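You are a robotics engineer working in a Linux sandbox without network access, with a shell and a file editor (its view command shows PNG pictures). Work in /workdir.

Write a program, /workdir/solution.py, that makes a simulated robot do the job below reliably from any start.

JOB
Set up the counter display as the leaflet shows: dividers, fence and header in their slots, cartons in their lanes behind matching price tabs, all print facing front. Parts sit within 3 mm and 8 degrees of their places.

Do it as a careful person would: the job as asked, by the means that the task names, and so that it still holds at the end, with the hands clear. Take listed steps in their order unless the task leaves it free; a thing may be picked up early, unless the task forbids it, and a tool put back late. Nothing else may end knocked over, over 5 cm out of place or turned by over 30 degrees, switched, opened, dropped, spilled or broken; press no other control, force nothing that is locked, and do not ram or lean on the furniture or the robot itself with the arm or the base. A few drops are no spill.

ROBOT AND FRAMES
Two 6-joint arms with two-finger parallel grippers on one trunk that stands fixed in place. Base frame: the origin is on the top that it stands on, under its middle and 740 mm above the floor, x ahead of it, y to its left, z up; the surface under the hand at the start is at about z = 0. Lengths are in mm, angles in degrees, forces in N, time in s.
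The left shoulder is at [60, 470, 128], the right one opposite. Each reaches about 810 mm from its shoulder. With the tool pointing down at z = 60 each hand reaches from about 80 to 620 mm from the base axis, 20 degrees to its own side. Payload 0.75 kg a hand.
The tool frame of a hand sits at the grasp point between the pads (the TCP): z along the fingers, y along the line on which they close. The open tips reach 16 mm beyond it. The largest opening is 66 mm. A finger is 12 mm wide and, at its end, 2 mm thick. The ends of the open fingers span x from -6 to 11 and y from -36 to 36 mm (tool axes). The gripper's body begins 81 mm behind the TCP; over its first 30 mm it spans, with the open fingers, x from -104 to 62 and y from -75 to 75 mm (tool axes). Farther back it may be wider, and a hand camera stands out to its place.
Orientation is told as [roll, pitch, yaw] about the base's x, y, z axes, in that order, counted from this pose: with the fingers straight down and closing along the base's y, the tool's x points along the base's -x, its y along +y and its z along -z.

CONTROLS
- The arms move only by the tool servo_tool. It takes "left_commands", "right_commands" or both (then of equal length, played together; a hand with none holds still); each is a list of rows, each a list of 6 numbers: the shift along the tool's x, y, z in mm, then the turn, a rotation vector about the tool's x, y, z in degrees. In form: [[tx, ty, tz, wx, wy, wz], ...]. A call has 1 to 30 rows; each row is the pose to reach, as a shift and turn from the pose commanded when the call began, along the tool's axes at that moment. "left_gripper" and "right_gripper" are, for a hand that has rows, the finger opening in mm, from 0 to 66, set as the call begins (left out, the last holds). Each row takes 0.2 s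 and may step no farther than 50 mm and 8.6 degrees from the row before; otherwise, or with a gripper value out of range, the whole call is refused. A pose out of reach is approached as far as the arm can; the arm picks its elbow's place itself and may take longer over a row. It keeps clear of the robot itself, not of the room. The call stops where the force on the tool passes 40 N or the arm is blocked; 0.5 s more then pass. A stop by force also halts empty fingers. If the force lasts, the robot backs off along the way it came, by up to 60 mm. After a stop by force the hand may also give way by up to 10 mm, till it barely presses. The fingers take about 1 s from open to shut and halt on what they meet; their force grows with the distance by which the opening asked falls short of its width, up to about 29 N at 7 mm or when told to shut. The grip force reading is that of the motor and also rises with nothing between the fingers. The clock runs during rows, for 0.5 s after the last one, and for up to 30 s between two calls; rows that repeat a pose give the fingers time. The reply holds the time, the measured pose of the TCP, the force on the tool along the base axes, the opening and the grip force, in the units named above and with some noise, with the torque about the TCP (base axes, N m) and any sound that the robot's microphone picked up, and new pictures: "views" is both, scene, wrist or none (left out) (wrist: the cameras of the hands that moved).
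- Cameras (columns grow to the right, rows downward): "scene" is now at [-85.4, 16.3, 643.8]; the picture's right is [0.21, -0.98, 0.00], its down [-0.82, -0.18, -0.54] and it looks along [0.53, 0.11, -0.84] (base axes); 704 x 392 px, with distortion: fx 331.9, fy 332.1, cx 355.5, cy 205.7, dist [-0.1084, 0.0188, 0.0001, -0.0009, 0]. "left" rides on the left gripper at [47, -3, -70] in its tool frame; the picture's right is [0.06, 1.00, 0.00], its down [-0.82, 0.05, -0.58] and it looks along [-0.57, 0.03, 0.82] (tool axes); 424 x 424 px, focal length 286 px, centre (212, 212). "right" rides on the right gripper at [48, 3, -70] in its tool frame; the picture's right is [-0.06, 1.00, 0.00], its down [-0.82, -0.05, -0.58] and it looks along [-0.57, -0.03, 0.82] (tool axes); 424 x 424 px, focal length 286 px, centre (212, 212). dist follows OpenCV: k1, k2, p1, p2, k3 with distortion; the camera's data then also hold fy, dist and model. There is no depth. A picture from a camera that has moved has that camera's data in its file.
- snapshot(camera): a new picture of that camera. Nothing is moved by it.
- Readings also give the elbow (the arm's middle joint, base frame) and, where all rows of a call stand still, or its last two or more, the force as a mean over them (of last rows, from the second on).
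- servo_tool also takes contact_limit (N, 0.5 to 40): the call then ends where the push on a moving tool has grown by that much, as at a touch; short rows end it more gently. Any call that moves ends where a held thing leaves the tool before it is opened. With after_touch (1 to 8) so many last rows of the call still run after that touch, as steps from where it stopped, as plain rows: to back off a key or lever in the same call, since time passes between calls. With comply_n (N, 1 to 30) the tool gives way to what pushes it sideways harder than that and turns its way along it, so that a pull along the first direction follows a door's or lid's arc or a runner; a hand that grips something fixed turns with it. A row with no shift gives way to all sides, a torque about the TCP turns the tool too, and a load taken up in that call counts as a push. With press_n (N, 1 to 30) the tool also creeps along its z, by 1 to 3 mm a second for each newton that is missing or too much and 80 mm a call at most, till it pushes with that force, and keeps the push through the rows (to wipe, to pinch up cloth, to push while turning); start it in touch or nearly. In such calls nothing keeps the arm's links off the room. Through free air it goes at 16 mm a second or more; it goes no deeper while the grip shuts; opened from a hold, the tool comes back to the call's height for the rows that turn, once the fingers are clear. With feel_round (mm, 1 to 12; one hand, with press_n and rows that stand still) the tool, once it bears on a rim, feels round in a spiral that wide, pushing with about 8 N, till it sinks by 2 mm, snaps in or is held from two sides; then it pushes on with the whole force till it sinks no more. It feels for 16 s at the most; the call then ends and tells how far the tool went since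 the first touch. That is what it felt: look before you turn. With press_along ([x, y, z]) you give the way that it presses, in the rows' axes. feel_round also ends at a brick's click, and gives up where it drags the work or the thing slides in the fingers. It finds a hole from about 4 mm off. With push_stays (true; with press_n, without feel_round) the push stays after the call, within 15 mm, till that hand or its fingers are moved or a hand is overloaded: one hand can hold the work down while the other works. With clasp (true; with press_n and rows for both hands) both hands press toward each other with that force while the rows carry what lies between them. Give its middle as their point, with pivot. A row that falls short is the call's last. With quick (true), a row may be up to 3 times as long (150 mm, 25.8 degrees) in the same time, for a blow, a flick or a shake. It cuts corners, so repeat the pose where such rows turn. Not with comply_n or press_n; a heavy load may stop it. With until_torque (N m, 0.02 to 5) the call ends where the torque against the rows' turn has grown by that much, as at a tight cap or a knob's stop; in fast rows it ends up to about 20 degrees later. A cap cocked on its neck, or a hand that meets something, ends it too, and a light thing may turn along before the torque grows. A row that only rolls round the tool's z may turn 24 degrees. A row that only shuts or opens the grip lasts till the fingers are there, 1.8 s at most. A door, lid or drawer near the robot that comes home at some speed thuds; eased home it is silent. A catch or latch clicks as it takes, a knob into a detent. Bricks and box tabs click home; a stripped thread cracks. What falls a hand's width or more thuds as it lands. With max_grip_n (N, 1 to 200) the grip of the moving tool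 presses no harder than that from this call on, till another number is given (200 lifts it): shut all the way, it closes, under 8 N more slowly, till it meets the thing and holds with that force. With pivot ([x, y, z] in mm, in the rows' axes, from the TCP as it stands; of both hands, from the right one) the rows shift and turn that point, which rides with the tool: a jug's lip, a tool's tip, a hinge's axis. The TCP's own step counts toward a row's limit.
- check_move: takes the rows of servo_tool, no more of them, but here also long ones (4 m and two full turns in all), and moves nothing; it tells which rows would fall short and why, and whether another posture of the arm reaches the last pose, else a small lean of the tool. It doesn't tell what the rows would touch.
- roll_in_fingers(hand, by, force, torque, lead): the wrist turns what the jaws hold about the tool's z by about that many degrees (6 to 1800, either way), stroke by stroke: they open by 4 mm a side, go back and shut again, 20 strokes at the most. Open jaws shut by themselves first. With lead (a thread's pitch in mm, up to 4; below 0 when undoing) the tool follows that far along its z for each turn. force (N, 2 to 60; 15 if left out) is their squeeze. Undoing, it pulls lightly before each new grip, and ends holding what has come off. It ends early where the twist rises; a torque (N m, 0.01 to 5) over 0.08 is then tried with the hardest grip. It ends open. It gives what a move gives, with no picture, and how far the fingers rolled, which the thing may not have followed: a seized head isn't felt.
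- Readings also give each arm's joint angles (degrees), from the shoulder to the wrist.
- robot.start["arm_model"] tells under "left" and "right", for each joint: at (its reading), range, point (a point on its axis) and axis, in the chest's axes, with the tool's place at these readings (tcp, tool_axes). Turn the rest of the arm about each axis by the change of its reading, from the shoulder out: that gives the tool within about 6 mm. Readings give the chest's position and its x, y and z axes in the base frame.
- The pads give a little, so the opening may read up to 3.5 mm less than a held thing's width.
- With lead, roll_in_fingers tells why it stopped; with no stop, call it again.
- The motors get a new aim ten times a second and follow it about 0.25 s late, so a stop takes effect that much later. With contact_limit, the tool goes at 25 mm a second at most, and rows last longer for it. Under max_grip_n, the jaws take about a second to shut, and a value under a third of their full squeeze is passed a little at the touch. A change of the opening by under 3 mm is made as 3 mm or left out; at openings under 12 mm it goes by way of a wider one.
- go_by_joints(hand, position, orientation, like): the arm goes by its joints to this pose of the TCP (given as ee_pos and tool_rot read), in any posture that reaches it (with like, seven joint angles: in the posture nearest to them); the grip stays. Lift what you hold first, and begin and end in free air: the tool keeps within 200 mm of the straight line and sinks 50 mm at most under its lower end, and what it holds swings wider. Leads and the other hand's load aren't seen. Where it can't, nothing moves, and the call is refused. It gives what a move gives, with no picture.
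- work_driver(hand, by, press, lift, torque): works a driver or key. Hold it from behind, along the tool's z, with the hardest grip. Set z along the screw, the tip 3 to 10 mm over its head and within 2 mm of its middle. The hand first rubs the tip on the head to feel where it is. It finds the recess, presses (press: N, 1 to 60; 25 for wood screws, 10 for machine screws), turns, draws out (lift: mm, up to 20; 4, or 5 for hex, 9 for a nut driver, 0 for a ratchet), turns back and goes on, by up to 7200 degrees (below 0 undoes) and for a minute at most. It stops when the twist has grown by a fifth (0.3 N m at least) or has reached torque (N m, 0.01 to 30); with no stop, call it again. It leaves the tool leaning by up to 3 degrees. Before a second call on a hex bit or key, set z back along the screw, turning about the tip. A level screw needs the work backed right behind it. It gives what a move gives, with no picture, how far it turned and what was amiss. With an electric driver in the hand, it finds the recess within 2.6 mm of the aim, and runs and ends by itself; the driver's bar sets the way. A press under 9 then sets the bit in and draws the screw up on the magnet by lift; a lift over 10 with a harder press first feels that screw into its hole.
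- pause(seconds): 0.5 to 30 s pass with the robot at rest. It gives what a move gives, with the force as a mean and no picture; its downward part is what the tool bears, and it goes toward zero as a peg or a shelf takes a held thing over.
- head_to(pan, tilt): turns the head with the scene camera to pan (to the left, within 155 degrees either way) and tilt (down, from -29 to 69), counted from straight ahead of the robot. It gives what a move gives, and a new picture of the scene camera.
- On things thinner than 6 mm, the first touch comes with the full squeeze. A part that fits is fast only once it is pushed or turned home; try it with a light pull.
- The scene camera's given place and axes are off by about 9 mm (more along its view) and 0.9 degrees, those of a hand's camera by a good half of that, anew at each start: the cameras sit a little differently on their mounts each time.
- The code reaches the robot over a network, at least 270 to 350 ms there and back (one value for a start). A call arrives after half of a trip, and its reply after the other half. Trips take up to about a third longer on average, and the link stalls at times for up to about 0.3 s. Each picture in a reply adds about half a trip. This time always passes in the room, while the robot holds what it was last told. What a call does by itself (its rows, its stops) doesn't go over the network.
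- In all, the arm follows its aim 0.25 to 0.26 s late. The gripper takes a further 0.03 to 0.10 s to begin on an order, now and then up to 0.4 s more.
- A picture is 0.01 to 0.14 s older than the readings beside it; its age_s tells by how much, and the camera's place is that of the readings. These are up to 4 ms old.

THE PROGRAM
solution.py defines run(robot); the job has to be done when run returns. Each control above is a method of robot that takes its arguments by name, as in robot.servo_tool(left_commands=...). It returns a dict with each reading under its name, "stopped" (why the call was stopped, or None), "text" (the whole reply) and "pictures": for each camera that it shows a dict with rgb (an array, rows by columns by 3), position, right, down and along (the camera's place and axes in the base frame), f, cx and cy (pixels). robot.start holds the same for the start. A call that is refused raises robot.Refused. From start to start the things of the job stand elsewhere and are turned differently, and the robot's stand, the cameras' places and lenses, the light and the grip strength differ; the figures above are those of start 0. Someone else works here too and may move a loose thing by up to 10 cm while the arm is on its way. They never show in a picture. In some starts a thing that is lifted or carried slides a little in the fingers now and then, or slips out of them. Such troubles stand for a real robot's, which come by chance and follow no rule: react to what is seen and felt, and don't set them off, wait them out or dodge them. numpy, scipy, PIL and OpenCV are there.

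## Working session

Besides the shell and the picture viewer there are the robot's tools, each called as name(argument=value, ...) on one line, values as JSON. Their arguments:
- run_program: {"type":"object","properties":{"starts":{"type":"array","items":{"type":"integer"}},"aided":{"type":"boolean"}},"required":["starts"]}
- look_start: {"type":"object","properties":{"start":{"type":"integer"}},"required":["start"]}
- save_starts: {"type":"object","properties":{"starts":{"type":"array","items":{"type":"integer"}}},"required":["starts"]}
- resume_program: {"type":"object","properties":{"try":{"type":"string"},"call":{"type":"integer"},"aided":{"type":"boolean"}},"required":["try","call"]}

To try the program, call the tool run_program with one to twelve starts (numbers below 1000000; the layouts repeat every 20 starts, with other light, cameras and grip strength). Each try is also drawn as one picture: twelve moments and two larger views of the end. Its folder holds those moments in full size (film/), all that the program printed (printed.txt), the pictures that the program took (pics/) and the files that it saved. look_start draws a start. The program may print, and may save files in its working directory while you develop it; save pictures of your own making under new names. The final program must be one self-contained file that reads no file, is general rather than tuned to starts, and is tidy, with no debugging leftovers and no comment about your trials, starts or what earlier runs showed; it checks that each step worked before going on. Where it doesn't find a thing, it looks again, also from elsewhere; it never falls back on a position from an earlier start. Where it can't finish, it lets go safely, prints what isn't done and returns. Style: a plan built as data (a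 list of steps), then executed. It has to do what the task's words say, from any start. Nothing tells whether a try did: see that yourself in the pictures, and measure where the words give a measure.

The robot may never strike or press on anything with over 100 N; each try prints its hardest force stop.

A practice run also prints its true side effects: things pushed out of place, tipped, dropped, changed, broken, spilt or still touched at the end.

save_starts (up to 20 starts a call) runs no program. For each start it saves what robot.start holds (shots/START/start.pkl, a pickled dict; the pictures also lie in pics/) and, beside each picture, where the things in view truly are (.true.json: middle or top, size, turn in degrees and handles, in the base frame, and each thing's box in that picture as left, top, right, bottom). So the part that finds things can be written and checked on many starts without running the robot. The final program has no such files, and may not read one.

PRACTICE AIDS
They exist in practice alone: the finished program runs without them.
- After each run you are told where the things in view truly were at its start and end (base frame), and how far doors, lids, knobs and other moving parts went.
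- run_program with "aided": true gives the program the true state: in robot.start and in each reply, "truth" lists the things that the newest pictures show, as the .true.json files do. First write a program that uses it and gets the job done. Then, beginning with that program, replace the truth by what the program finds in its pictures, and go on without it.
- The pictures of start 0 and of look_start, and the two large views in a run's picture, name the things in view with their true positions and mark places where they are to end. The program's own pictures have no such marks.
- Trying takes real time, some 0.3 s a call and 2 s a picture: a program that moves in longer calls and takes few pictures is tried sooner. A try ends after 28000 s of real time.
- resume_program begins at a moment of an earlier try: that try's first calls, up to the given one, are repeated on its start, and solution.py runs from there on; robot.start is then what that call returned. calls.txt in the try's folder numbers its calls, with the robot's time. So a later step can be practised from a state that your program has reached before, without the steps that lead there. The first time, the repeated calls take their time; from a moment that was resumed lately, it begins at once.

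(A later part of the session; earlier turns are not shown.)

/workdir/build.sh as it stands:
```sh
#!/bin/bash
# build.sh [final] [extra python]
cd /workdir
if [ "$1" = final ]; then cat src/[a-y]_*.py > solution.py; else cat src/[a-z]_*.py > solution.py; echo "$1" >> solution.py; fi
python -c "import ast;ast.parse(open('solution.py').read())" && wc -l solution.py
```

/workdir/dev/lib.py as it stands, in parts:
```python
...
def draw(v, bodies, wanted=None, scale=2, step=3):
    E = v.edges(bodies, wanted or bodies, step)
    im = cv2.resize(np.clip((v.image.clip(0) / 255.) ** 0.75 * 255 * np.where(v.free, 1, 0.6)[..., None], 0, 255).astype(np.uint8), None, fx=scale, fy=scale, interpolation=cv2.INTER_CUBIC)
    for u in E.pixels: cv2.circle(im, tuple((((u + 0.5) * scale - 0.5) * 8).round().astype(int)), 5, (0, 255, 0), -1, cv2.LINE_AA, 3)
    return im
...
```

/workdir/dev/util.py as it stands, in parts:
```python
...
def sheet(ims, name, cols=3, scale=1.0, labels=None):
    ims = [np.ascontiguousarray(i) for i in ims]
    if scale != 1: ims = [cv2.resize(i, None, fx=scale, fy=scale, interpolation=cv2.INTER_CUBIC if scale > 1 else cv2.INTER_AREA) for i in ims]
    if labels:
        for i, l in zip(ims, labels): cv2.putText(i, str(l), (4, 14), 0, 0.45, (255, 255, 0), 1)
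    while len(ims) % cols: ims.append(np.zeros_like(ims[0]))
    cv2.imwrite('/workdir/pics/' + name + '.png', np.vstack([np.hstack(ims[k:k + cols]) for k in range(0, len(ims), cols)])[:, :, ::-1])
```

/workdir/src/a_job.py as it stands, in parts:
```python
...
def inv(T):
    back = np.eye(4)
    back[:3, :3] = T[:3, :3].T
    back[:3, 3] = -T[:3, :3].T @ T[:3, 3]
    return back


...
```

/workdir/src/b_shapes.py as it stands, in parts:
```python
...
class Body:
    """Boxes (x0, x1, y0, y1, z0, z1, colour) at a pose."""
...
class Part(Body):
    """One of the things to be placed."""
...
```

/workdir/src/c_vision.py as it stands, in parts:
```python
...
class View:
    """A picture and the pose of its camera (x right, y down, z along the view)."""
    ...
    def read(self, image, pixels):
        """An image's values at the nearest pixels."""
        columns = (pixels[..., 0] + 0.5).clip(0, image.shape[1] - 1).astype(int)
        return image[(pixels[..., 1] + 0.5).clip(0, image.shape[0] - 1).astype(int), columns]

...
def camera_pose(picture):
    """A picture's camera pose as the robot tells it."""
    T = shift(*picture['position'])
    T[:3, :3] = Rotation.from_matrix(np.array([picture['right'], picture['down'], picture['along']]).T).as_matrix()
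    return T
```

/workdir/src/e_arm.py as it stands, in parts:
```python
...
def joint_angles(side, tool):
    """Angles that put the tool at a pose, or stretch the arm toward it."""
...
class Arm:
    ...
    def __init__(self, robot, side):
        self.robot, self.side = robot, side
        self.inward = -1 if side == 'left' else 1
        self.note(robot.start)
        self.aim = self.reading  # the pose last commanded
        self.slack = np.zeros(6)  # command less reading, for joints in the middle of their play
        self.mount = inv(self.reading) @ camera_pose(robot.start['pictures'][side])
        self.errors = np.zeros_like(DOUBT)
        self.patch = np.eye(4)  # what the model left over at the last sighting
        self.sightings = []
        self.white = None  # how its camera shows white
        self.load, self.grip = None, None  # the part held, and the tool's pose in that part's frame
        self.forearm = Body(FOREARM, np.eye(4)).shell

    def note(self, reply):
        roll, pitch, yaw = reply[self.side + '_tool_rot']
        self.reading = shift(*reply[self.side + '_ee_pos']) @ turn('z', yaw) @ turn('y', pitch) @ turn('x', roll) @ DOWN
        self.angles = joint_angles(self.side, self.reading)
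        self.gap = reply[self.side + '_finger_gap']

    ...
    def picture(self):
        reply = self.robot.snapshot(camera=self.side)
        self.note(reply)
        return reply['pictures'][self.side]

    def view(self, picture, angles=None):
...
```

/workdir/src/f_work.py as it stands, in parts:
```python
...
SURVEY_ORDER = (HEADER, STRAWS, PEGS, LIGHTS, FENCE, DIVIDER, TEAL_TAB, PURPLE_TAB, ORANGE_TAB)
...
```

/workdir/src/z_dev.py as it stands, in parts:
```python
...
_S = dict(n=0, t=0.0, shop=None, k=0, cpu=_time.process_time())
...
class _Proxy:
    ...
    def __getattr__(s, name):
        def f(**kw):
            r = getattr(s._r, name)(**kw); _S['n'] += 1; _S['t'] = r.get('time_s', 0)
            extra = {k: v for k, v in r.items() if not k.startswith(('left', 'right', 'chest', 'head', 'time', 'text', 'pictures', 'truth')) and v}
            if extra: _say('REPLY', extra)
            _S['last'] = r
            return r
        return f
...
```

```bash
cd /workdir && cat src/f_work.py
```

```text
# ---------------------------------------------------------------------------------------------------------- work

# A leg carries a part with one arm and one grip (the tool's pose in the part's frame) to a target pose.
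Leg = namedtuple('Leg', 'arm grip target final cost')
SURVEY_ORDER = (HEADER, STRAWS, PEGS, LIGHTS, FENCE, DIVIDER, TEAL_TAB, PURPLE_TAB, ORANGE_TAB)
CARTON_GRIP = 6  # N
ROBOT_BOXES = [(-160, 45, -45, 45, 0, 700, 'black'), (-40, 140, 390, 550, 0, 160, 'black'),
               (-40, 140, -550, -390, 0, 160, 'black')]


def leaned(yaw, tilt):
    """The tool pointing down, turned by yaw, with its fingers swung by tilt away from its camera."""
    return turn('z', yaw) @ turn('y', -tilt) @ DOWN


def grips(part):
    """The ways to take an upright part by its top, each with the opening to come down with."""
    for yaw, tilt in itertools.product((90, -90) if part.thin else (0, 180), (0, 10, -10, 20, -20, 30, -30, 38, -38)):
        turned = leaned(yaw, tilt)
        tips = apply(turned, np.array([(-3, 0, 16), (9, 0, 16)]))
        middle = apply(turned, np.array([3, 0, 8]))
        yield shift(-middle[0], -middle[1], part.half[2] - part.kind.bite - tips[:, 2].min()) @ turned


def width_in(part, grip):
    return 2 * np.abs(grip[:3, 1]) @ part.half


def opening_for(part, grip):
    return min(OPEN, width_in(part, grip) + 16)


class Workshop:
    """What is known of the room, and the work that the two arms do in it."""

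    def __init__(self, robot):
        self.robot = robot
        self.arms = [Arm(robot, side) for side in ('left', 'right')]
        somewhere = shift(330, 0, FLOOR)
        self.tray, self.board, self.table, self.leaflet = (
            Body(boxes, somewhere) for boxes in (tray_boxes(), BOARD_BOXES, TABLE_BOXES, LEAFLET_BOXES))
        self.trunk = Body(ROBOT_BOXES, np.eye(4))
        self.racks, self.loose, self.placed = [], [], {}
        self.head_error = np.eye(4)

    def other(self, arm):
        return self.arms[1 - self.arms.index(arm)]

    def things(self):
        return [self.table, self.board, self.tray, *self.racks, *self.loose, *self.placed.values()]

    def obstacles(self, but=None):
        return [body for body in self.things() if body is not but] + [self.leaflet, self.trunk]

    def scene(self, arm):
        """All that an arm's camera may see."""
        return self.things() + self.other(arm).bodies()

    def ground(self, point):
        """Height of what lies under a point; None outside the work area."""
        x, y, _ = apply(inv(self.tray.pose), point)
        if not (-330 < x < BOARD[1] + 45 and -600 < y < 600):
            return None
        if -112 < x < 92 and abs(y) < 108:
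            return FLOOR
        return MAT if BOARD[0] < x < BOARD[1] and BOARD[2] < y < BOARD[3] else 0

    def place_of(self, step):
        return self.tray.pose @ shift(step.x, step.y, step.kind.size[2] / 2) @ turn('z', step.yaw)

    def travel(self, arm, goal, **options):
        other = self.other(arm)
        arm.travel(goal, self.obstacles(arm.load) + other.bodies(), **options)

    def park(self, arm):
        goal = shift(260, -420 * arm.inward, 240) @ DOWN
        if apart(arm.tool(), goal)[0] > 30:
            self.travel(arm, goal)

    # Getting to know the room

    def prepare(self):
        for arm in self.arms:
            high = arm.raised(arm.angles, max(240, arm.reading[2, 3]))
            arm.move([high, arm.solve(shift(260, -420 * arm.inward, 240) @ DOWN)], 40, ease=True,
                     **{arm.side + '_gripper': OPEN})
        self.find_tray()
        self.survey(*self.head_view())
        for arm in self.arms:
            self.calibrate(arm)
            self.park(arm)

    def find_tray(self):
        x, _, z = self.robot.start['pictures']['scene']['position']
        tilt = np.degrees(np.arctan2(z, 330 - x))
        furniture = [self.table, self.board, self.tray]
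        for pan, more in ((0, 0), (0, 8), (20, 0), (-20, 0)):
            picture = self.robot.head_to(pan=pan, tilt=float(min(tilt + more, 68)))['pictures']['scene']
            view, middle = View(picture, camera_pose(picture)), shift(330, 0, FLOOR)
            for body in furniture:
                body.pose = middle
            move = search([view], lambda seen: seen.edges(furniture, [self.tray], 4), middle,
                          ((200, 6), (280, 6), 0, 0, 0, (24, 4)))
            for body in furniture + [self.leaflet]:
                body.pose = move @ middle
            if fit_camera(view, furniture, [self.tray], view.pose, (9, 9, 12, 1, 1, 1)).share > 0.6:
                self.head_error = inv(camera_pose(picture)) @ view.pose
                return
        raise Setback('the tray was not found')

    def white_in(self, view):
        return np.median(view.read(view.image, view.project(apply(self.tray.pose, grid((45, 5), (70, 5), 0)))[0]), 0)

    def head_view(self):
        picture = self.robot.snapshot(camera='scene')['pictures']['scene']
        view = View(picture, camera_pose(picture) @ self.head_error)
        fit_camera(view, self.things(), [self.tray, self.board], view.pose, (6, 6, 9, 0.7, 0.7, 0.7))
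        if not self.placed:
            self.head_white = self.white_in(view)
        return view, self.head_white

    def lacking(self, kind):
        known = self.loose + list(self.placed.values())
        return sum(step.kind is kind for step in PLAN) - sum(part.kind is kind for part in known)

    def survey(self, view, white):
        """Adds the parts that a view shows and that are not known yet."""
        masks = colour_masks(view, white)
        mat = np.array([(x, y, MAT - FLOOR) for x in BOARD[:2] for y in BOARD[2:]]) * (0.98, 0.98, 1)
        masks['white'] &= outline(view, apply(self.tray.pose, mat)) & ~outline(view, apply(self.tray.pose, self.tray.shell), 2)
        for kind in SURVEY_ORDER:
            if self.lacking(kind) <= 0:
                continue
            known = self.racks + self.loose + list(self.placed.values())
            for _, part in find_parts(view, masks, kind, known, self.ground, [np.eye(4)])[:self.lacking(kind)]:
                if kind is DIVIDER and part.pose[1, 0] < 0:
                    part.pose = part.pose @ turn('z', 180)
                self.loose.append(part)
                fit_body(part, [view], self.things(), part.pose, (5, 5, 0.01, 0.01, 0.01, 6))
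                if part.thin:
                    part.rack = Body(rack_boxes(part), part.pose)
                    self.racks.append(part.rack)

    def calibrate(self, arm):
        """Learns an arm's errors from pictures of the tray taken in many postures."""
        postures = ((60, 0, 0, 250), (90, 15, 0, 220), (115, 0, 10, 230), (75, -18, 0, 210), (45, 28, 0, 230),
                    (30, 0, -15, 200), (0, 12, -20, 230), (-20, -5, -10, 220), (55, 5, 20, 190))
        shots = []
        for yaw, tilt, roll, distance in postures:
            turned = turn('z', yaw * arm.inward) @ turn('x', -roll * arm.inward) @ leaned(0, tilt)
            goal = arm.aimed(turned, apply(self.tray.pose, np.array([-10, -25 * arm.inward, 0])), distance)
            angles = arm.solve(goal)
            if angles is not None and clearance(arm.points(angles, OPEN), self.obstacles(), 40) >= 40:
                self.travel(arm, goal, margin=40)
                shots.append((arm.picture(), arm.angles))
        arm.mount = fit_mount([picture for picture, _ in shots], arm.gap, arm.mount)
        for picture, angles in shots + shots:
            if any(angles is sighting[0] for sighting in arm.sightings):
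                continue
            view = arm.view(picture, angles)
            wide = 4 if arm.sightings else 12
            ranges = (0, 0, (2 * wide, wide), (wide, 0.65), (wide, 0.65), (0.7 * wide, 2.7))
            fit = fit_camera(view, self.things(), [self.tray], view.pose @ inv(arm.mount), (20, 20, 20, 6, 6, 6), ranges)
            if fit.share > 0.5:
                arm.learn(angles, view.pose @ inv(arm.mount), fit.information)
                arm.white = self.white_in(view) if arm.white is None else arm.white
        if len(arm.sightings) < 3:
            raise Setback(f'the {arm.side} camera could not make out the tray')

    def sight(self, arm):
        """A view of an arm's camera near the tray, which also corrects the arm's model."""
        view = arm.view(arm.picture())
        expected = view.pose
        fit = fit_camera(view, self.scene(arm), [self.tray], arm.tool(), (1.2, 1.2, 1.2, 0.3, 0.3, 0.3))
        if fit.share > 0.4 and fit.count > 25:
            arm.learn(arm.angles, view.pose @ inv(arm.mount), fit.information)
        else:
            view.pose = expected
        return view

    # Planning

    def effort(self, arm, part, grip, pose, rise):
        """How awkward it is to have the part at a pose with a grip and to lift it from there; inf if impossible."""
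        low, high = arm.solve(pose @ grip), arm.solve(up(pose @ grip, rise))
        if low is None or high is None:
            return np.inf
        room = clearance(arm.points(low, opening_for(part, grip)), self.obstacles(part), 10)
        if room < 1.5:
            return np.inf
        return 2 * (10 - room) + 0.8 * max(0, 55 - high[2]) + 0.3 * max(0, abs(low[5]) - 110) + 0.3 * max(0, low[2] - 135)

    def best_leg(self, part, start, target, final):
        legs = []
        for arm, grip in itertools.product(self.arms, grips(part)):
            cost = 0.3 * np.degrees(np.arccos(np.clip(-grip[2, 2], -1, 1))) + self.effort(arm, part, grip, target, 75)
            if cost < np.inf:
                legs.append(Leg(arm, grip, target, final, cost + self.effort(arm, part, grip, start, 50)))
        return min((leg for leg in legs if leg.cost < np.inf), key=lambda leg: leg.cost, default=None)

    def rests(self, part):
        """Free poses in which the part can stand between two legs, those nearest to both arms first."""
        spots = grid((180, 10), (120, 30), 0) + (290, 0, 0)
        for spot in sorted(spots, key=lambda p: np.hypot(p[0], abs(p[1]) + 470)):
            heights = {self.ground(spot + corner * 1.25) for corner in part.corners}
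            if heights in ({0}, {MAT}):
                pose = shift(*spot[:2], heights.pop() + part.half[2])
                others = [body for body in self.obstacles(part) if body not in (self.table, self.board)]
                if clearance(apply(pose, part.shell), others, 75) >= 20 and spot[0] > 120:
                    yield pose

    def plan_leg(self, part, place):
        """The next leg on a part's way to its place: the last one if one arm can do it, else one to a rest."""
        leg = self.best_leg(part, part.pose, place, True)
        if leg or part.thin:
            return leg
        options = []
        for rest in itertools.islice(self.rests(part), 0, 12, 2):
            onward = self.best_leg(part, rest, place, True)
            leg = onward and self.best_leg(part, part.pose, rest, False)
            if leg:
                options.append(leg._replace(cost=leg.cost + onward.cost))
        return min(options, key=lambda leg: leg.cost, default=None)

    # Taking a part

    def look_at(self, arm, part, turned):
        """Goes to where a camera has a good view of a part, and corrects the part's pose by it."""
        top = part.pose[:3, 3] + (0, 0, max(part.height() - 12, 0))
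        nearest = max(150, 1.15 * max(part.kind.size[:2]))
        for distance in nearest + np.array([0, 20, 40, 70, 100, -20]):
            goal = arm.aimed(turned, top, distance)
            angles = arm.solve(goal)
            if angles is not None and clearance(arm.points(angles, OPEN), self.obstacles(), 20) >= 20:
                break
        else:
            raise Setback(f'no view of the {part.kind.name}')
        self.travel(arm, goal, **{arm.side + '_gripper': OPEN})
        view = arm.view(arm.picture())
        spin = (3, 1) if max(part.kind.size) > 100 else (24, 4)
        fit = fit_body(part, [view], self.scene(arm), part.pose, (10, 10, 2, 0.7, 0.7, 10),
                       ((12, 1.2), (12, 1.2), 0, 0, 0, spin))
        self.confirm(part, fit)
        return view

    def confirm(self, part, fit):
        if fit.share < 0.45 or fit.count < 15:
            self.loose.remove(part)
            raise Setback(f'the {part.kind.name} is not where it was')
        if part.rack:
            part.rack.pose = part.pose

    def read_print(self, arm, part):
        """Finds out which way a part's print faces."""
        for yaw in sorted((0, 180), key=lambda yaw: -(part.pose @ turn('z', yaw))[0, 0]):
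            view = self.look_at(arm, part, turn_of(part.pose @ leaned(yaw, 0)))
            side = print_side(view, colour_masks(view, arm.white), self.scene(arm), part)
            if side:
                part.pose, part.faced = part.pose @ turn('z', 90 - 90 * side), True
                return
        raise Setback(f"the {part.kind.name}'s print could not be made out")

    def pick(self, part, leg):
        arm, grip = leg.arm, leg.grip
        self.look_at(arm, part, turn_of(part.pose @ grip))
        above = part.kind.bite + 14
        self.travel(arm, up(part.pose @ grip, above), **{arm.side + '_gripper': max(opening_for(part, grip), 40)})
        view = arm.view(arm.picture())
        self.confirm(part, fit_body(part, [view], self.scene(arm), part.pose, (1, 1, 0.7, 0.3, 0.3, 0.5)))
        if arm.gap > opening_for(part, grip) + 3:
            arm.set_gap(opening_for(part, grip))
        arm.glide(up(part.pose @ grip, above - 8))
        arm.settle(part.pose @ grip, 0.9)
        arm.grip = inv(part.pose) @ arm.tool()
        arm.set_gap(0, 200 if part.thin else CARTON_GRIP, rows=1 if part.thin else 8)
        if not -5 < arm.gap - width_in(part, grip) < 3:
            raise Setback(f'the fingers did not close on the {part.kind.name}')
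        # The pads turn and centre the part between them.
        held = six(inv(grip) @ arm.grip) * (1, 0, 1, 0, 1, 0)
        arm.load, arm.grip, part.rack = part, grip @ motion(held), None
        arm.glide(up(arm.tool(), 30), free=False)

    # Putting it in its place

    def watch(self, watcher, part, poses, angles):
        """Takes the free hand to where its camera best sees a part at the last of its poses, held at these angles."""
        worker = self.other(watcher)
        ghosts = [Part(part.kind, pose) for pose in poses]
        busy = ghosts + [body for q in angles for body in worker.bodies(q)]
        bodies = [body for body in self.things() if body is not part] + [ghosts[-1]] + worker.bodies(angles[-1])
        point = (poses[-1][:3, 3] + apply(self.tray.pose, np.array([0, 0, 20]))) / 2
        best = (0, None)
        for yaw, tilt, distance in itertools.product((50, 70, 30), (20, 5, 32), (220, 260, 310)):
            goal = watcher.aimed(leaned(yaw * watcher.inward, tilt), point, distance)
            q = watcher.solve(goal)
            if q is None or clearance(watcher.points(q, OPEN), self.obstacles(part) + busy, 25) < 25:
                continue
            view = watcher.view(self.robot.start['pictures'][watcher.side], q)
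            edges = view.edges(bodies, [ghosts[-1]], 3.5)
            slopes = view.slopes(edges, poses[-1])
            spread = np.linalg.inv(slopes.T @ slopes + np.eye(6)).diagonal()
            merit = 1 / (spread @ (1, 1, 0.3, *np.radians(part.half[[2, 2, 1]]) ** 2))
            best = max(best, (merit, goal), key=lambda option: option[0])
        if best[1] is None:
            raise Setback(f'no view of the place of the {part.kind.name}')
        self.travel(watcher, best[1], **{watcher.side + '_gripper': OPEN})

    def measure(self, arm, cameras):
        """Corrects the pose of the part in an arm's fingers."""
        part, views = arm.load, [self.sight(camera) for camera in cameras]
        part.pose = arm.tool() @ inv(arm.grip)
        bodies = self.things()
        for view, camera in zip(views, cameras):
            if camera is not arm:
                for box in hand_boxes(arm.gap):
                    view.free[outline(view, apply(arm.tool(), Body([box], np.eye(4)).shell))] = 0
        fit = fit_body(part, views, bodies, arm.tool(), (4, 1, 3, 1, 3, 1))
        if fit.share < 0.5:
            part.pose = arm.tool() @ inv(arm.grip)
            fit = fit_body(part, views, bodies, arm.tool(), (10, 1, 10, 1, 10, 1),
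                           ((16, 1.3), 0, (16, 1.3), 0, (24, 1.5), 0))
        if fit.share < 0.4:
            raise Setback(f'the {part.kind.name} is not seen in the fingers')
        arm.grip = inv(part.pose) @ arm.tool()

    def foot_heights(self, part):
        """Heights of a part's four lower corners over the tray's floor."""
        return np.sort(apply(inv(self.tray.pose) @ part.pose, part.corners)[:, 2])[:4]

    def insert(self, arm, step):
        part, place, watcher = arm.load, self.place_of(step), self.other(arm)

        def over(height, aside):
            return self.tray.pose @ shift(aside, 0, height) @ inv(self.tray.pose) @ place

        rim, aside = step.gates[0]
        poses = [over(85, aside), over(0, 0), over(rim + 6, aside)]
        angles = [arm.raised(arm.solve(place @ arm.grip), (pose @ arm.grip)[2, 3]) for pose in poses]
        self.watch(watcher, part, poses, angles)
        self.travel(arm, over(rim + 16, aside) @ arm.grip)
        arm.glide(over(rim + 8, aside) @ arm.grip)
        self.measure(arm, [arm, watcher])
        for rim, aside in step.gates:
            for attempt in range(8):
                arm.settle(over(rim + 3, aside) @ arm.grip, 0.8, 3)
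                arm.feel(over(rim - 6, aside) @ arm.grip, min(2 + 0.5 * attempt, 3.5))
                self.measure(arm, [watcher])
                if self.foot_heights(part).max() < rim - 1.5:
                    break
                arm.glide(up(arm.tool(), rim + 5 - self.foot_heights(part).min()), free=False)
                self.measure(arm, [arm, watcher])
            else:
                raise Setback(f'the {part.kind.name} would not go in')
        arm.glide(over(-1.5, 0) @ arm.grip, 1.5, free=False)

    def set_down(self, arm, target):
        self.travel(arm, up(target, 20) @ arm.grip)
        arm.glide(up(target, 6) @ arm.grip)
        arm.glide(up(target, -2) @ arm.grip, 1.5, free=False)

    def let_go(self, arm):
        part = arm.load
        arm.load = None
        arm.set_gap(min(OPEN, width_in(part, arm.grip) + 12), rows=2)
        arm.glide(up(arm.tool(), part.kind.bite + 20), 6, free=False)

    def in_place(self, arm, part, step):
        """Measures a part that stands free in the tray, and tells whether it is at its place."""
        place = self.place_of(step)
        part.pose = place
        views = [self.sight(camera) for camera in (arm, self.other(arm))]
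        for box in hand_boxes(arm.gap):
            views[1].free[outline(views[1], apply(arm.tool(), Body([box], np.eye(4)).shell))] = 0
        fit = fit_body(part, views, self.things(), place, (2, 2, 2, 2, 2, 2))
        self.confirm(part, fit)
        distance, angle = apart(part.pose, place)
        return distance < 2.2 and angle < 4

    def carry(self, step):
        """Carries a part one leg toward the step's place; tells whether it is there."""
        place = self.place_of(step)
        parts = sorted((part for part in self.loose if part.kind is step.kind), key=lambda p: apart(p.pose, place)[0])
        if not parts:
            self.hunt(step.kind)
            return False
        part, leg = next(((part, leg) for part in parts for leg in [self.plan_leg(part, place)] if leg), (None, None))
        if not leg:
            raise Setback(f'no way to grip a {step.kind.name}')
        self.park(self.other(leg.arm)) if self.in_the_way(leg, part) else None
        if not part.faced:
            self.read_print(leg.arm, part)
            return False
        self.pick(part, leg)
        if not leg.final:
            self.set_down(leg.arm, leg.target)
            self.let_go(leg.arm)
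            return False
        self.insert(leg.arm, step)
        self.let_go(leg.arm)
        if not self.in_place(leg.arm, part, step):
            raise Setback(f'the {step.kind.name} is off its place')
        self.loose.remove(part)
        self.placed[step] = part
        return True

    def in_the_way(self, leg, part):
        idle = self.other(leg.arm).tool()[:2, 3]
        return min(np.hypot(*idle - pose[:2, 3]) for pose in [part.pose] + [leg.target] * (not leg.final)) < 330

    def hunt(self, kind):
        """Looks for a part that is not known: with the head, then with the hands from above."""
        for arm in self.arms:
            self.park(arm)
        self.survey(*self.head_view())
        for arm, x, y in [(arm, x, y) for arm in self.arms for x, y in ((-70, 250), (70, 250), (-150, 80))]:
            if any(part.kind is kind for part in self.loose):
                return
            goal = arm.aimed(leaned(0, -10), apply(self.tray.pose, np.array([x, -y * arm.inward, 0])), 300)
            if arm.solve(goal) is not None:
                self.travel(arm, goal, **{arm.side + '_gripper': OPEN})
                self.survey(arm.view(arm.picture()), arm.white)
                self.park(arm)
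        raise Setback(f'no {kind.name} was found')

    def recover(self):
        for arm in self.arms:
            if arm.load:
                self.let_go(arm)

    def do(self, step):
        for _ in range(8):
            try:
                if self.carry(step):
                    return True
            except Setback as setback:
                print(f'{step.kind.name}: {setback}')
                self.recover()
        return False


def run(robot):
    shop = Workshop(robot)
    shop.prepare()
    for step in PLAN:
        if not shop.do(step):
            print('Not done:', step)
            break
    for arm in shop.arms:
        shop.park(arm)
```

```bash
cd /workdir && ls runs && ls runs/007* && cat runs/007*/calls.txt | cut -c1-200 && cat runs/007*/trace.txt && cat runs/007*/pics/*left*.json | head -40; python - <<'E'
import pickle
d=pickle.load(open('shots/0/start.pkl','rb'))
for k,v in d['pictures']['left'].items():
    if k!='rgb': print(k,v)
print({k:v for k,v in d.items() if k not in('pictures','text','arm_model')})
E
```

```text
002_start1
003_start0
004_start0
005_start21
006_start22
007_start23
calls.txt
film
film.png
fits
pics
printed.txt
solution.py
state.pkl
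trace.txt
1 2.9 s servo_tool
2 6.4 s servo_tool
3 7.9 s head_to
4 9.8 s snapshot
5 16.4 s servo_tool
6 16.7 s snapshot
[3 8s]   #1 cam find_tray 0.87 164 [ 1.6  -3.16 -0.71  0.02  0.05 -0.15]
[4 0s]   #2 cam head_view 0.37 241 [-3.01  2.52  1.84  0.21  0.24  0.06]
[4 0s]   #3 body survey header 0.68 117 moved [ 0.18 -2.46  0.    0.    0.    0.22] at [ 140.22 -284.29   64.4     0.      0.      0.22]
[4 0s]   #4 body survey straw carton 0.83 38 moved [ 0.23 -0.05 -0.   -0.    0.   -1.14] at [126.18 343.78  41.9   -0.     0.    -1.14]
[4 0s]   #5 body survey straw carton 0.34 15 moved [ 0.09 -2.21 -0.   -0.    0.   -2.45] at [126.22 255.38  41.9   -0.     0.    -2.45]
[4 0s]   #6 body survey peg carton 0.71 29 moved [-1.31 -0.39 -0.    0.   -0.   -9.69] at [-33.36 256.78  23.4    0.    -0.     0.31]
[4 0s]   #7 body survey peg carton 0.56 24 moved [-1.15 -0.34 -0.    0.   -0.    2.22] at [-33.34 344.09  23.4    0.    -0.     2.22]
[4 0s]   #8 body survey peg carton 0.60 25 moved [-3.46  1.31 -0.   -0.   -0.    2.67] at [-53.69 166.16  23.4   -0.    -0.    32.67]
[4 0s]   #9 body survey tea light carton 0.49 19 moved [-2.37 -1.24 -0.    0.   -0.   -0.66] at [ 43.98 168.82  23.4    0.    -0.    -0.66]
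[4 0s]   #10 body survey tea light carton 0.49 17 moved [-2.67 -1.67 -0.    0.   -0.   -5.64] at [ 43.9  256.28  23.4    0.    -0.     4.36]
[4 0s]   #11 body survey tea light carton 0.56 20 moved [-2.64 -1.7  -0.   -0.   -0.   -6.59] at [ 43.82 343.46  23.4   -0.    -0.     3.41]
[4 0s]   #12 body survey fence 0.31 29 moved [ 0.28  1.04 -0.    0.   -0.   -0.13] at [-101.21 -253.45   12.4     0.     -0.     -0.13]
[4 0s]   #13 body survey divider 0.89 51 moved [-0.16  0.51 -0.   -0.    0.    0.07] at [  23.03 -335.41   12.4    -0.      0.     90.07]
[4 0s]   #14 body survey divider 0.98 51 moved [ 0.84  2.07 -0.    0.    0.   -0.56] at [  23.86 -224.87   12.4    -0.      0.     89.44]
[4 0s]   #15 body survey divider 0.93 51 moved [ 0.1   1.76 -0.   -0.    0.   -0.1 ] at [  21.72 -280.1    12.4    -0.      0.     89.9 ]
[4 0s]   #16 body survey divider 0.94 48 moved [ 0.14  3.61 -0.   -0.    0.   -0.51] at [  24.77 -169.91   12.4    -0.      0.     89.49]
[4 0s]   #17 body survey teal tab 0.26 5 moved [-10.48   0.22  -0.     0.    -0.    -1.19] at [-113.03  256.19   10.4     0.     -0.     -1.19]
[4 0s]   #18 body survey purple tab 0.26 5 moved [-10.65   0.17  -0.     0.    -0.    -0.92] at [-113.19  169.59   10.4     0.     -0.     -0.92]
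[4 0s]   #19 body survey orange tab 0.20 4 moved [ 1.93  0.74  0.   -0.    0.    1.05] at [-105.74  337.39   10.4    -0.      0.      1.05]
{"position": [251.3, 186.6, 320.9], "right": [-0.055, 0.9984, 0.014], "down": [0.822, 0.0374, 0.5683], "along": [0.5668, 0.0428, -0.8227], "f": 285.6, "cx": 212.0, "cy": 212.0, "age_s": 0.132}{"position": [246.0, 90.1, 216.9], "right": [0.8359, 0.5487, 0.0119], "down": [0.4481, -0.6948, 0.5625], "along": [0.3168, -0.4649, -0.8268], "f": 285.6, "cx": 212.0, "cy": 212.0, "age_s": 0.112}position [301.4 226.5 294.3]
right [-0.0586  0.9982  0.0106]
down [0.8217 0.0423 0.5684]
along [ 0.5669  0.042  -0.8227]
f 285.6
cx 212.0
cy 212.0
age_s 0.096
{'stopped': None, 'time_s': 0.0, 'left_ee_pos': [348.3, 230.3, 224.1], 'left_tool_rot': [0.5, 0.5, -0.1], 'left_ft_force': [0.7, -0.9, -0.2], 'left_wrist_torque': [0.01, 0.03, 0.02], 'left_finger_gap': 66.1, 'left_grip_force': 0.1, 'left_joint angles': [39.8, 3.5, 0.0, 86.5, -0.1, 90.8, 39.6], 'left_elbow': [120.0, 420.0, 423.9], 'right_ee_pos': [288.1, -14.0, 222.2], 'right_tool_rot': [-0.9, 0.5, 0.2], 'right_ft_force': [0.3, 0.2, 0.5], 'right_wrist_torque': [0.0, -0.02, 0.01], 'right_finger_gap': 66.1, 'right_grip_force': 0.1, 'right_joint angles': [63.4, 36.8, 0.0, 35.9, 0.1, 108.4, 63.2], 'right_elbow': [162.1, -267.1, 332.9], 'chest position': [0.1, -0.1, 128.1], 'chest axes': [[1.0, 0.0, 0.0], [0.0, 1.0, 0.0], [0.0, 0.0, 1.0]], 'head pan, tilt': [12.3, 57.4]}
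```

```bash
cd /workdir && python - <<'E'
import re
s=open('src/e_arm.py').read()
s=s.replace("""        self.mount = inv(self.reading) @ camera_pose(robot.start['pictures'][side])
""","""        self.told_mount = self.mount = inv(self.reading) @ camera_pose(robot.start['pictures'][side])
""")
s=s.replace("""        reply = self.robot.snapshot(camera=self.side)
        self.note(reply)
        return reply['pictures'][self.side]
""","""        picture = self.robot.snapshot(camera=self.side)['pictures'][self.side]
        self.reading = camera_pose(picture) @ inv(self.told_mount)
        self.angles = joint_angles(self.side, self.reading)
        return picture
""")
open('src/e_arm.py','w').write(s)
s=open('src/z_dev.py').read()
s=s.replace("_S['t'] = r.get('time_s', 0)","_S['t'] = r.get('time_s', _S['t'])").replace("            _S['last'] = r\n","            if 'time_s' in r: _S['last'] = r\n")
open('src/z_dev.py','w').write(s)
E
cat > dev/fits.py <<'E'
from lib import *
def run_dir(r): return glob.glob(f'/workdir/runs/{int(r):03d}_*')[0]
def load_fit(r, k):
    d = pickle.load(open(f'{run_dir(r)}/fits/{k:03d}.pkl', 'rb'))
    views = []
    for v in d['views']:
        V = View.__new__(View); V.pose, V.focal, V.centre = v['pose'], v['focal'], v['centre']
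        V.image = cv2.imdecode(v['png'], 1).astype(np.float32); V.free = np.unpackbits(v['free'])[:V.image[..., 0].size].reshape(V.image.shape[:2]); views.append(V)
    bodies = []
    for b in d['bodies']:
        if b['kind']: B = Part([k for k in SURVEY_ORDER if k.name == b['kind']][0], b['pose'])
        else:
            B = Body.__new__(Body); B.low, B.high, B.colours, B.pose = b['low'], b['high'], b['colours'], b['pose']
        bodies.append(B)
    return d, views, bodies, [bodies[i] for i in d['target']]
if __name__ == '__main__':
    r = sys.argv[1]; ims = []; labs = []
    opts = dict(a.split('=') for a in sys.argv[2:] if '=' in a)
    for k in [int(a) for a in sys.argv[2:] if '=' not in a]:
        d, views, bodies, tg = load_fit(r, k)
        for v in views:
            im = draw(v, bodies, bodies[1:] if opts.get('all') else tg, int(opts.get('s', 2)), float(opts.get('step', 6)))
            ims.append(im); labs.append(f"#{k} {d['tag']}")
    H = max(i.shape[0] for i in ims); W = max(i.shape[1] for i in ims)
    ims = [np.pad(i, ((0, H - i.shape[0]), (0, W - i.shape[1]), (0, 0))) for i in ims]
    sheet(ims, 'f', int(opts.get('c', 2)), float(opts.get('z', 1)), labs)
E
cat dev/util.py; ./build.sh "PLAN_ALL = PLAN; _do = Workshop.do; Workshop.do = lambda s, step: PLAN.index(step) < 2 and _do(s, step)"; cd dev && python fits.py 7 1 2 c=1 all=1
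```

```text
import cv2, numpy as np
def sheet(ims, name, cols=3, scale=1.0, labels=None):
    ims = [np.ascontiguousarray(i) for i in ims]
    if scale != 1: ims = [cv2.resize(i, None, fx=scale, fy=scale, interpolation=cv2.INTER_CUBIC if scale > 1 else cv2.INTER_AREA) for i in ims]
    if labels:
        for i, l in zip(ims, labels): cv2.putText(i, str(l), (4, 14), 0, 0.45, (255, 255, 0), 1)
    while len(ims) % cols: ims.append(np.zeros_like(ims[0]))
    cv2.imwrite('/workdir/pics/' + name + '.png', np.vstack([np.hstack(ims[k:k + cols]) for k in range(0, len(ims), cols)])[:, :, ::-1])
1347 solution.py
```

run_program(starts=[23])

```text
start 23: the program ran to its end; ended at 181 s after 81 calls; force stops 0; side effects: none; picture: runs/008_start23/film.png
truly, at the start (base frame, mm): lane divider middle [370.0, -215.0, 30.0], turned 0.0 degrees; lane divider middle [370.0, -270.0, 30.0], turned 0.0 degrees; lane divider middle [370.0, -325.0, 30.0], turned 0.0 degrees; lane divider middle [370.0, -380.0, 30.0], turned 0.0 degrees; front fence middle [245.0, -300.0, 30.0], turned -90.0 degrees; header panel middle [491.0, -330.0, 82.0], turned -90.0 degrees; orange price tab middle [240.0, 295.0, 28.0], turned -90.0 degrees; peg carton middle [312.0, 300.0, 41.0], turned -87.0 degrees; peg carton middle [312.0, 212.0, 41.0], turned -92.0 degrees; peg carton middle [292.0, 121.0, 41.0], turned 124.0 degrees; teal price tab middle [240.0, 210.0, 28.0], turned -90.0 degrees; straw carton middle [472.0, 300.0, 60.0], turned -92.0 degrees; straw carton middle [472.0, 212.0, 60.0], turned -89.0 degrees; purple price tab middle [240.0, 125.0, 28.0], turned -90.0 degrees; tea light carton middle [390.0, 300.0, 41.0], turned -89.0 degrees; tea light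 carton middle [390.0, 212.0, 41.0], turned -87.0 degrees
truly, at the end (base frame, mm): lane divider middle [346.0, 38.0, 36.0], turned 0.0 degrees; lane divider middle [345.0, -22.0, 36.0], turned 0.0 degrees; lane divider middle [370.0, -325.0, 30.0], turned 0.0 degrees; lane divider middle [370.0, -380.0, 30.0], turned 0.0 degrees; front fence middle [245.0, -300.0, 30.0], turned -90.0 degrees; header panel middle [491.0, -330.0, 82.0], turned -90.0 degrees; orange price tab middle [240.0, 295.0, 28.0], turned -90.0 degrees; peg carton middle [312.0, 300.0, 41.0], turned -87.0 degrees; peg carton middle [312.0, 212.0, 41.0], turned -92.0 degrees; peg carton middle [292.0, 121.0, 41.0], turned 123.0 degrees; teal price tab middle [240.0, 210.0, 28.0], turned -90.0 degrees; straw carton middle [472.0, 300.0, 60.0], turned -92.0 degrees; straw carton middle [472.0, 212.0, 60.0], turned -89.0 degrees; purple price tab middle [240.0, 125.0, 28.0], turned -90.0 degrees; tea light carton middle [390.0, 300.0, 41.0], turned -89.0 degrees; tea light carton middle [390.0, 212.0, 41.0], turned -87.0 degrees
Not done: Step(kind=Kind(name='divider', size=(3, 143, 36), colour='white', bite=22), x=0, y=-22.5, yaw=90, gates=((13.7, 0),))
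cpu 14 real 172
```

```bash
cd /workdir && tail -n +20 runs/008*/trace.txt | cut -c1-220
```

```text
[13 33s]   #20 cam calibrate 0.77 397 [ -3.66 -15.22  -0.57   1.07  -0.17   0.56]
[13 33s]   #21 cam calibrate 0.78 373 [ 1.12  0.38 -0.15 -0.2   0.47  0.11]
[13 33s]   #22 cam calibrate 0.72 436 [0.07 1.65 0.6  0.4  0.01 0.18]
[13 33s]   #23 cam calibrate 0.81 554 [-0.48  0.19  0.84  0.02 -0.01 -0.01]
[13 33s] calibrated left 4 [[0.2, 0.06, -0.33, -0.99, -0.48, 0.7], [0.0, 0.0, 0.01, 0.0, 0.01, 0.0], [0.0, 0.02, 0.0, -0.0, -0.02, -0.0], [-9.78, -6.86, 0.05, 0.12, -0.21, 0.02], [0.26, 0.16, -0.0, 0.31, 0.31, 0.01]] sla
[28 66s]   #24 cam calibrate 0.78 352 [16.84  0.17 -1.76 -2.36  1.33 -0.75]
[28 66s]   #25 cam calibrate 0.75 314 [ 1.22 -0.4   0.33 -0.03  0.38 -0.11]
[28 66s]   #26 cam calibrate 0.79 317 [ 0.48 -0.61  0.08 -0.13  0.04 -0.11]
[28 66s]   #27 cam calibrate 0.87 445 [ 0.28  0.25  0.83 -0.03  0.06  0.12]
[28 66s]   #28 cam calibrate 0.77 418 [ 0.02  0.41  0.5  -0.01 -0.07  0.03]
[28 66s]   #29 cam calibrate 0.72 469 [-0.47  0.84 -0.05 -0.27  0.16 -0.07]
[28 66s]   #30 cam calibrate 0.77 546 [ 0.   -0.69  0.    0.09 -0.09  0.04]
[28 66s] calibrated right 7 [[-0.43, -0.47, 0.15, 1.7, 1.56, -1.31], [0.0, 0.0, 0.0, -0.0, 0.0, 0.0], [0.0, 0.01, -0.0, 0.0, -0.01, 0.0], [-1.05, -10.91, 0.19, 0.06, 0.25, -0.05], [0.71, 0.15, 0.24, -0.33, 0.12, -0.01]] 
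[29 74s] LEG divider ('right', 'final', 9, 'yaw 90 tilt 30') cpu 11
[32 84s]   #31 body look_at divider 0.96 217 moved [-0.55 -2.61  2.62 -0.04 -0.18  0.41] at [  27.37 -170.49   15.02    0.11   -0.17   89.89]
[34 86s]   #32 body pick divider 1.00 288 moved [-0.22 -0.01  0.64 -0.01  0.22 -0.01] at [  27.38 -170.72   15.66   -0.07   -0.01   89.88]
[35 88s]   gap right (np.float64(19.000000000000007),) 19.0 0.1
[37 92s]   settle right [ 0.51 -0.24  0.68 -0.05 -0.11 -0.2 ]
[38 94s]   gap right (0, 200) 2.0 21.2
[39 96s]   glide right [-0.43 -0.76 -0.86  0.32 -0.19 -0.2 ] F [ 1.1  0.6 -3. ]
[43 107s]   #33 cam sight 0.78 176 [ 1.04 -0.02 -0.06  0.04 -0.12  0.1 ]
[44 107s]   #34 cam sight 0.76 133 [-0.82 -0.72  0.48  0.03  0.1   0.1 ]
[44 107s]   #35 body measure divider 0.85 139 moved [-1.25  0.08  0.98  0.11  0.3   0.18] at [-0.67 82.44 39.89  0.   -0.34 89.95]
[47 112s]   settle right [-0.27 -0.55 -3.61 -0.36  0.21  0.14]
[48 116s]   feel right [-0.33  0.03 -2.56 -0.46  0.08 -0.04] F [ 0.5 -0.8  0.5]
[49 116s]   #36 cam sight 0.67 90 [-0.15 -0.2  -0.24 -0.07  0.02  0.04]
[49 116s]   #37 body measure divider 0.82 59 moved [-0.9   0.2  -0.01 -0.22  0.04  0.32] at [-1.13 82.17 22.7  -0.35  0.42 89.57]
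[50 119s]   glide right [-0.35  0.5   2.9   0.03  0.02 -0.25] F [-1.7 -0.5  0.9]
[51 120s]   gap right (np.float64(16.31611595431465),) 16.0 0.1
[52 123s]   glide right [-0.61 -0.46 -4.42 -0.32  0.13  0.08] F [ 0.8  0.3 -1.7]
[53 123s]   #38 cam sight 0.81 290 [ 0.25  0.04  0.26 -0.05 -0.05 -0.01]
[54 123s]   #39 cam sight 0.75 135 [ 0.21 -0.22  0.03 -0.06 -0.04 -0.05]
[54 123s]   #40 body in_place divider 0.95 127 moved [ 0.36  0.09  0.03 -0.25  0.38 -0.04] at [-0.09 82.86 18.03 -0.49  0.1  89.96]
[54 123s] LEG divider ('right', 'final', 3, 'yaw -90 tilt -10') cpu 13
[57 134s]   #41 body look_at divider 0.86 149 moved [ 0.24 -1.51  0.51 -0.2   0.04  0.6 ] at [  25.37 -224.65   12.91   -0.19   -0.13   90.04]
[59 136s]   #42 body pick divider 1.00 213 moved [ 0.24 -0.    1.05  0.05  0.22 -0.16] at [  25.37 -224.41   13.96   -0.32    0.08   89.87]
[60 138s]   gap right (np.float64(19.000000000000007),) 18.6 0.2
[62 142s]   settle right [ 0.1   0.61  1.46  0.1  -0.01  0.17]
[63 143s]   gap right (0, 200) 2.0 21.4
[64 146s]   glide right [-1.8  -0.98 -0.04 -0.12  0.09 -0.29] F [ 0.8 -0.7 -3.7]
[68 154s]   #43 cam sight 0.00 0 [ 0.  0.  0.  0. -0. -0.]
[69 154s]   #44 cam sight 0.72 203 [-0.13 -0.16 -0.05 -0.03 -0.03  0.07]
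[69 154s]   #45 body measure divider 0.60 129 moved [ 1.28 -0.15  1.33  0.57 -0.04 -0.16] at [-0.19 20.99 38.9  -1.07  0.67 89.94]
[72 158s]   settle right [-1.05 -0.31 -1.46 -0.13  0.27  0.07]
[73 164s]   feel right [-0.73  0.36 -1.25 -0.34  0.06 -0.  ] F [-2.  -2.2  1. ]
[74 164s]   #46 cam sight 0.71 192 [-0.13  0.16  0.16 -0.01  0.   -0.01]
[74 164s]   #47 body measure divider 0.65 57 moved [-0.48 -0.11 -0.5  -0.31 -0.15  0.17] at [-0.31 22.75 25.02 -0.08 -0.06 89.88]
[75 167s]   glide right [ 0.08  0.44  3.54 -0.01 -0.1   0.06] F [-1.4 -1.2  1.8]
[76 168s]   gap right (np.float64(15.311761849848114),) 15.0 0.0
[77 171s]   glide right [ 0.45 -0.38 -2.53 -0.17 -0.23  0.14] F [ 0.7  0.3 -3.4]
[78 171s]   #48 cam sight 1.00 63 [ 0.19 -0.35 -0.02  0.03 -0.08 -0.02]
[79 171s]   #49 cam sight 0.73 220 [ 0.01 -0.13 -0.09 -0.03 -0.01 -0.03]
[79 171s]   #50 body in_place divider 0.98 127 moved [ 0.11  0.19  0.2  -0.34  0.19  0.24] at [-0.19 22.61 18.2  -0.42 -0.12 90.24]
```

View /workdir/runs/008_start23/film.png

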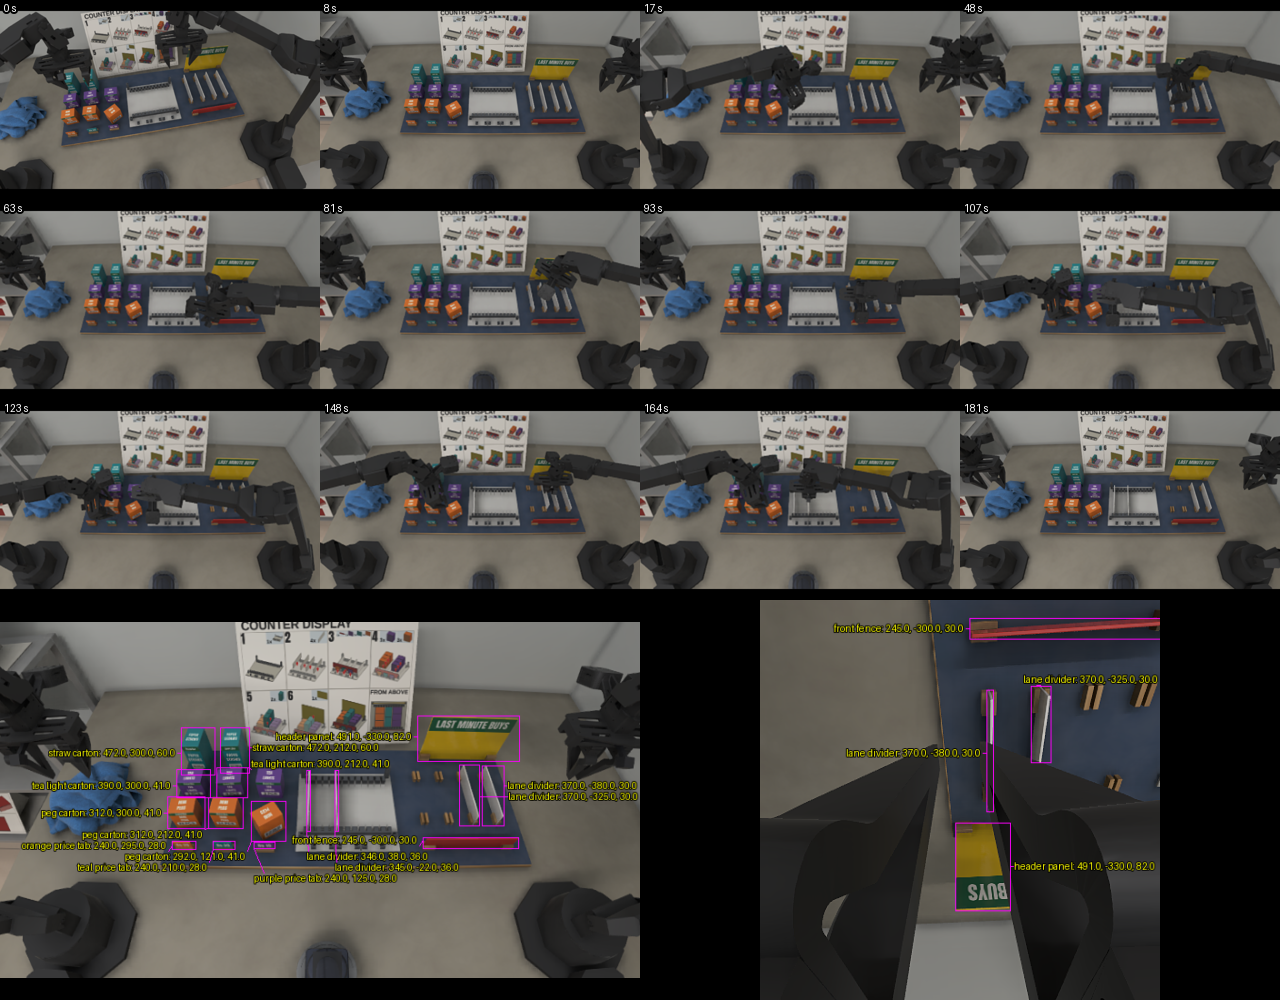

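```bash
cd /workdir/dev && python fits.py 8 31 32 35 37 40 45 47 c=4 s=1 step=8
```

```text
(no output)
```

View /workdir/pics/f.png

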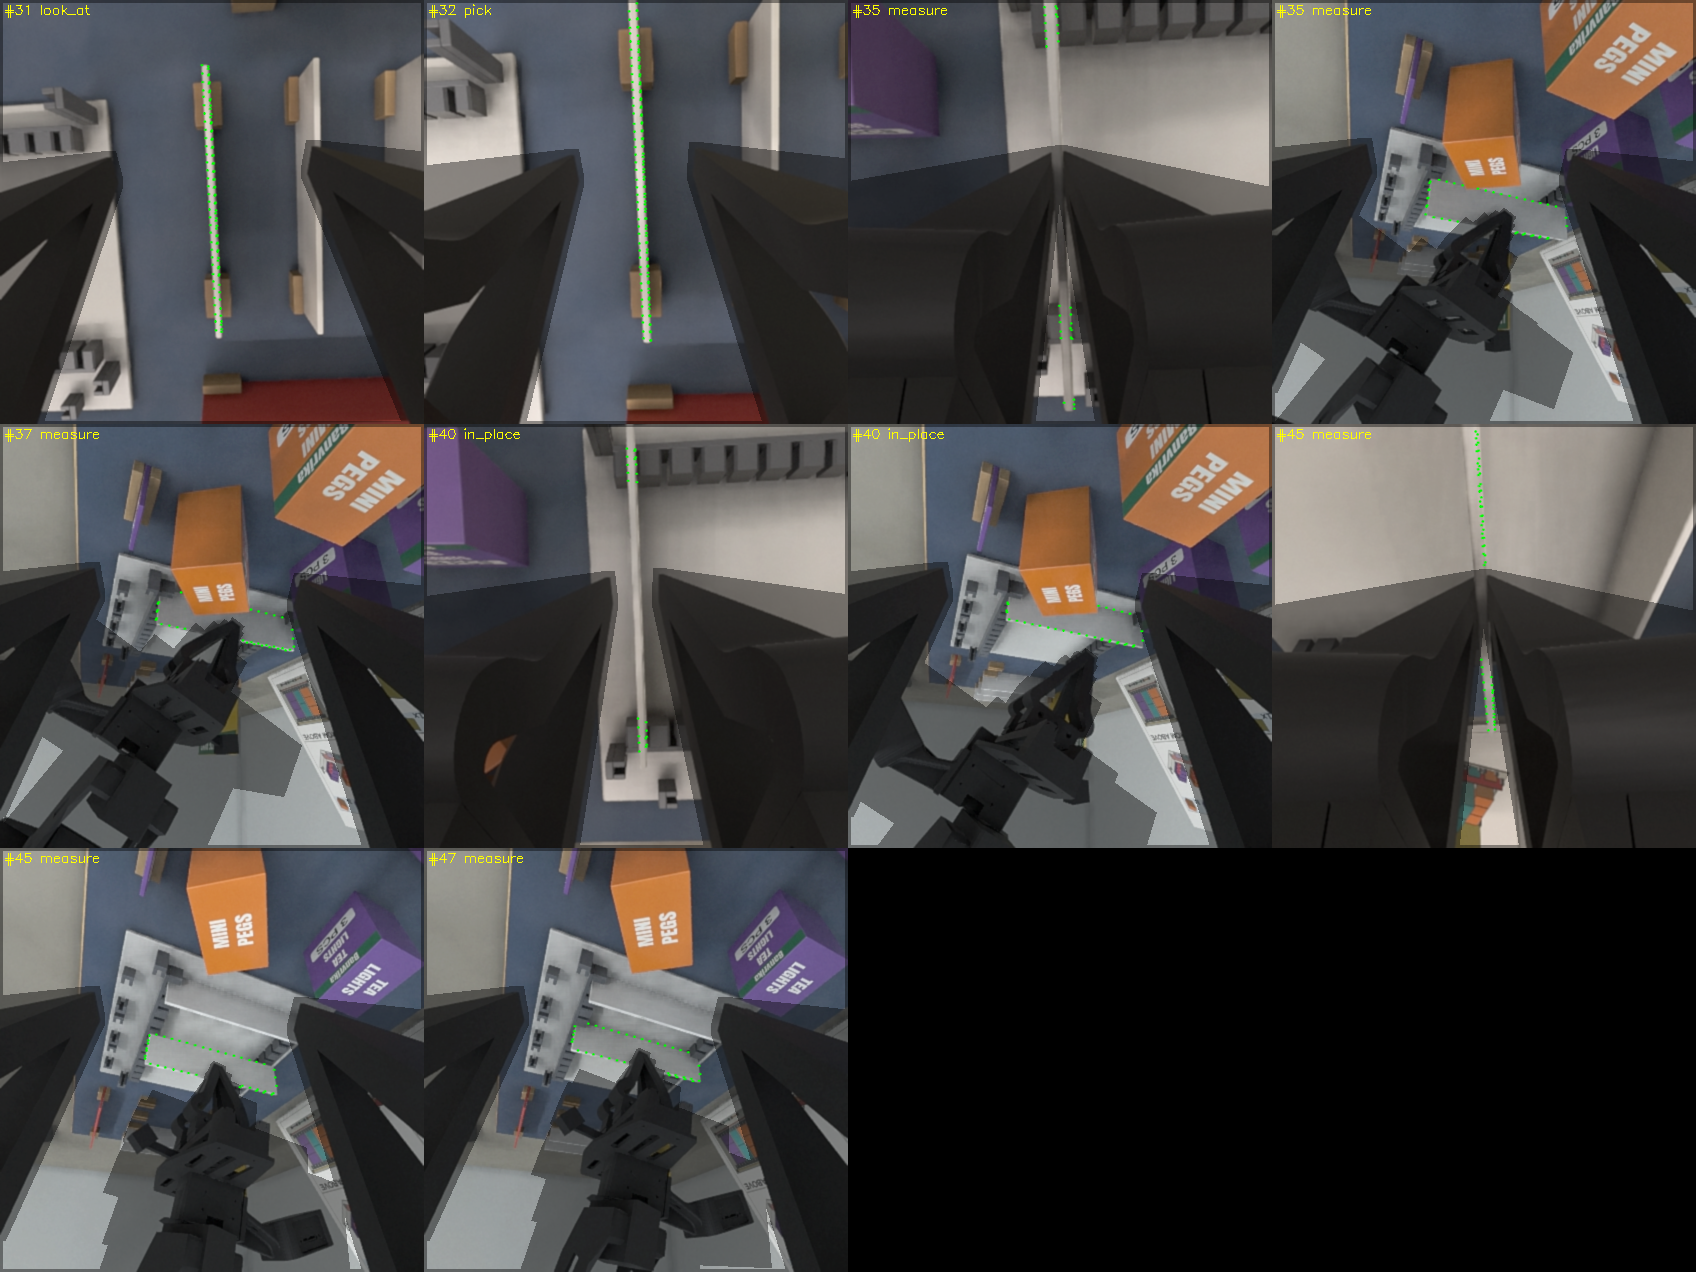

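```bash
cd /workdir && sed -i 's/(10, 10, 2, 0.7, 0.7, 10)/(10, 10, 0.5, 0.5, 0.5, 10)/; s/(1, 1, 0.7, 0.3, 0.3, 0.5)/(1, 1, 0.3, 0.3, 0.3, 0.5)/' src/f_work.py && ./build.sh ""
```

```text
1347 solution.py
```

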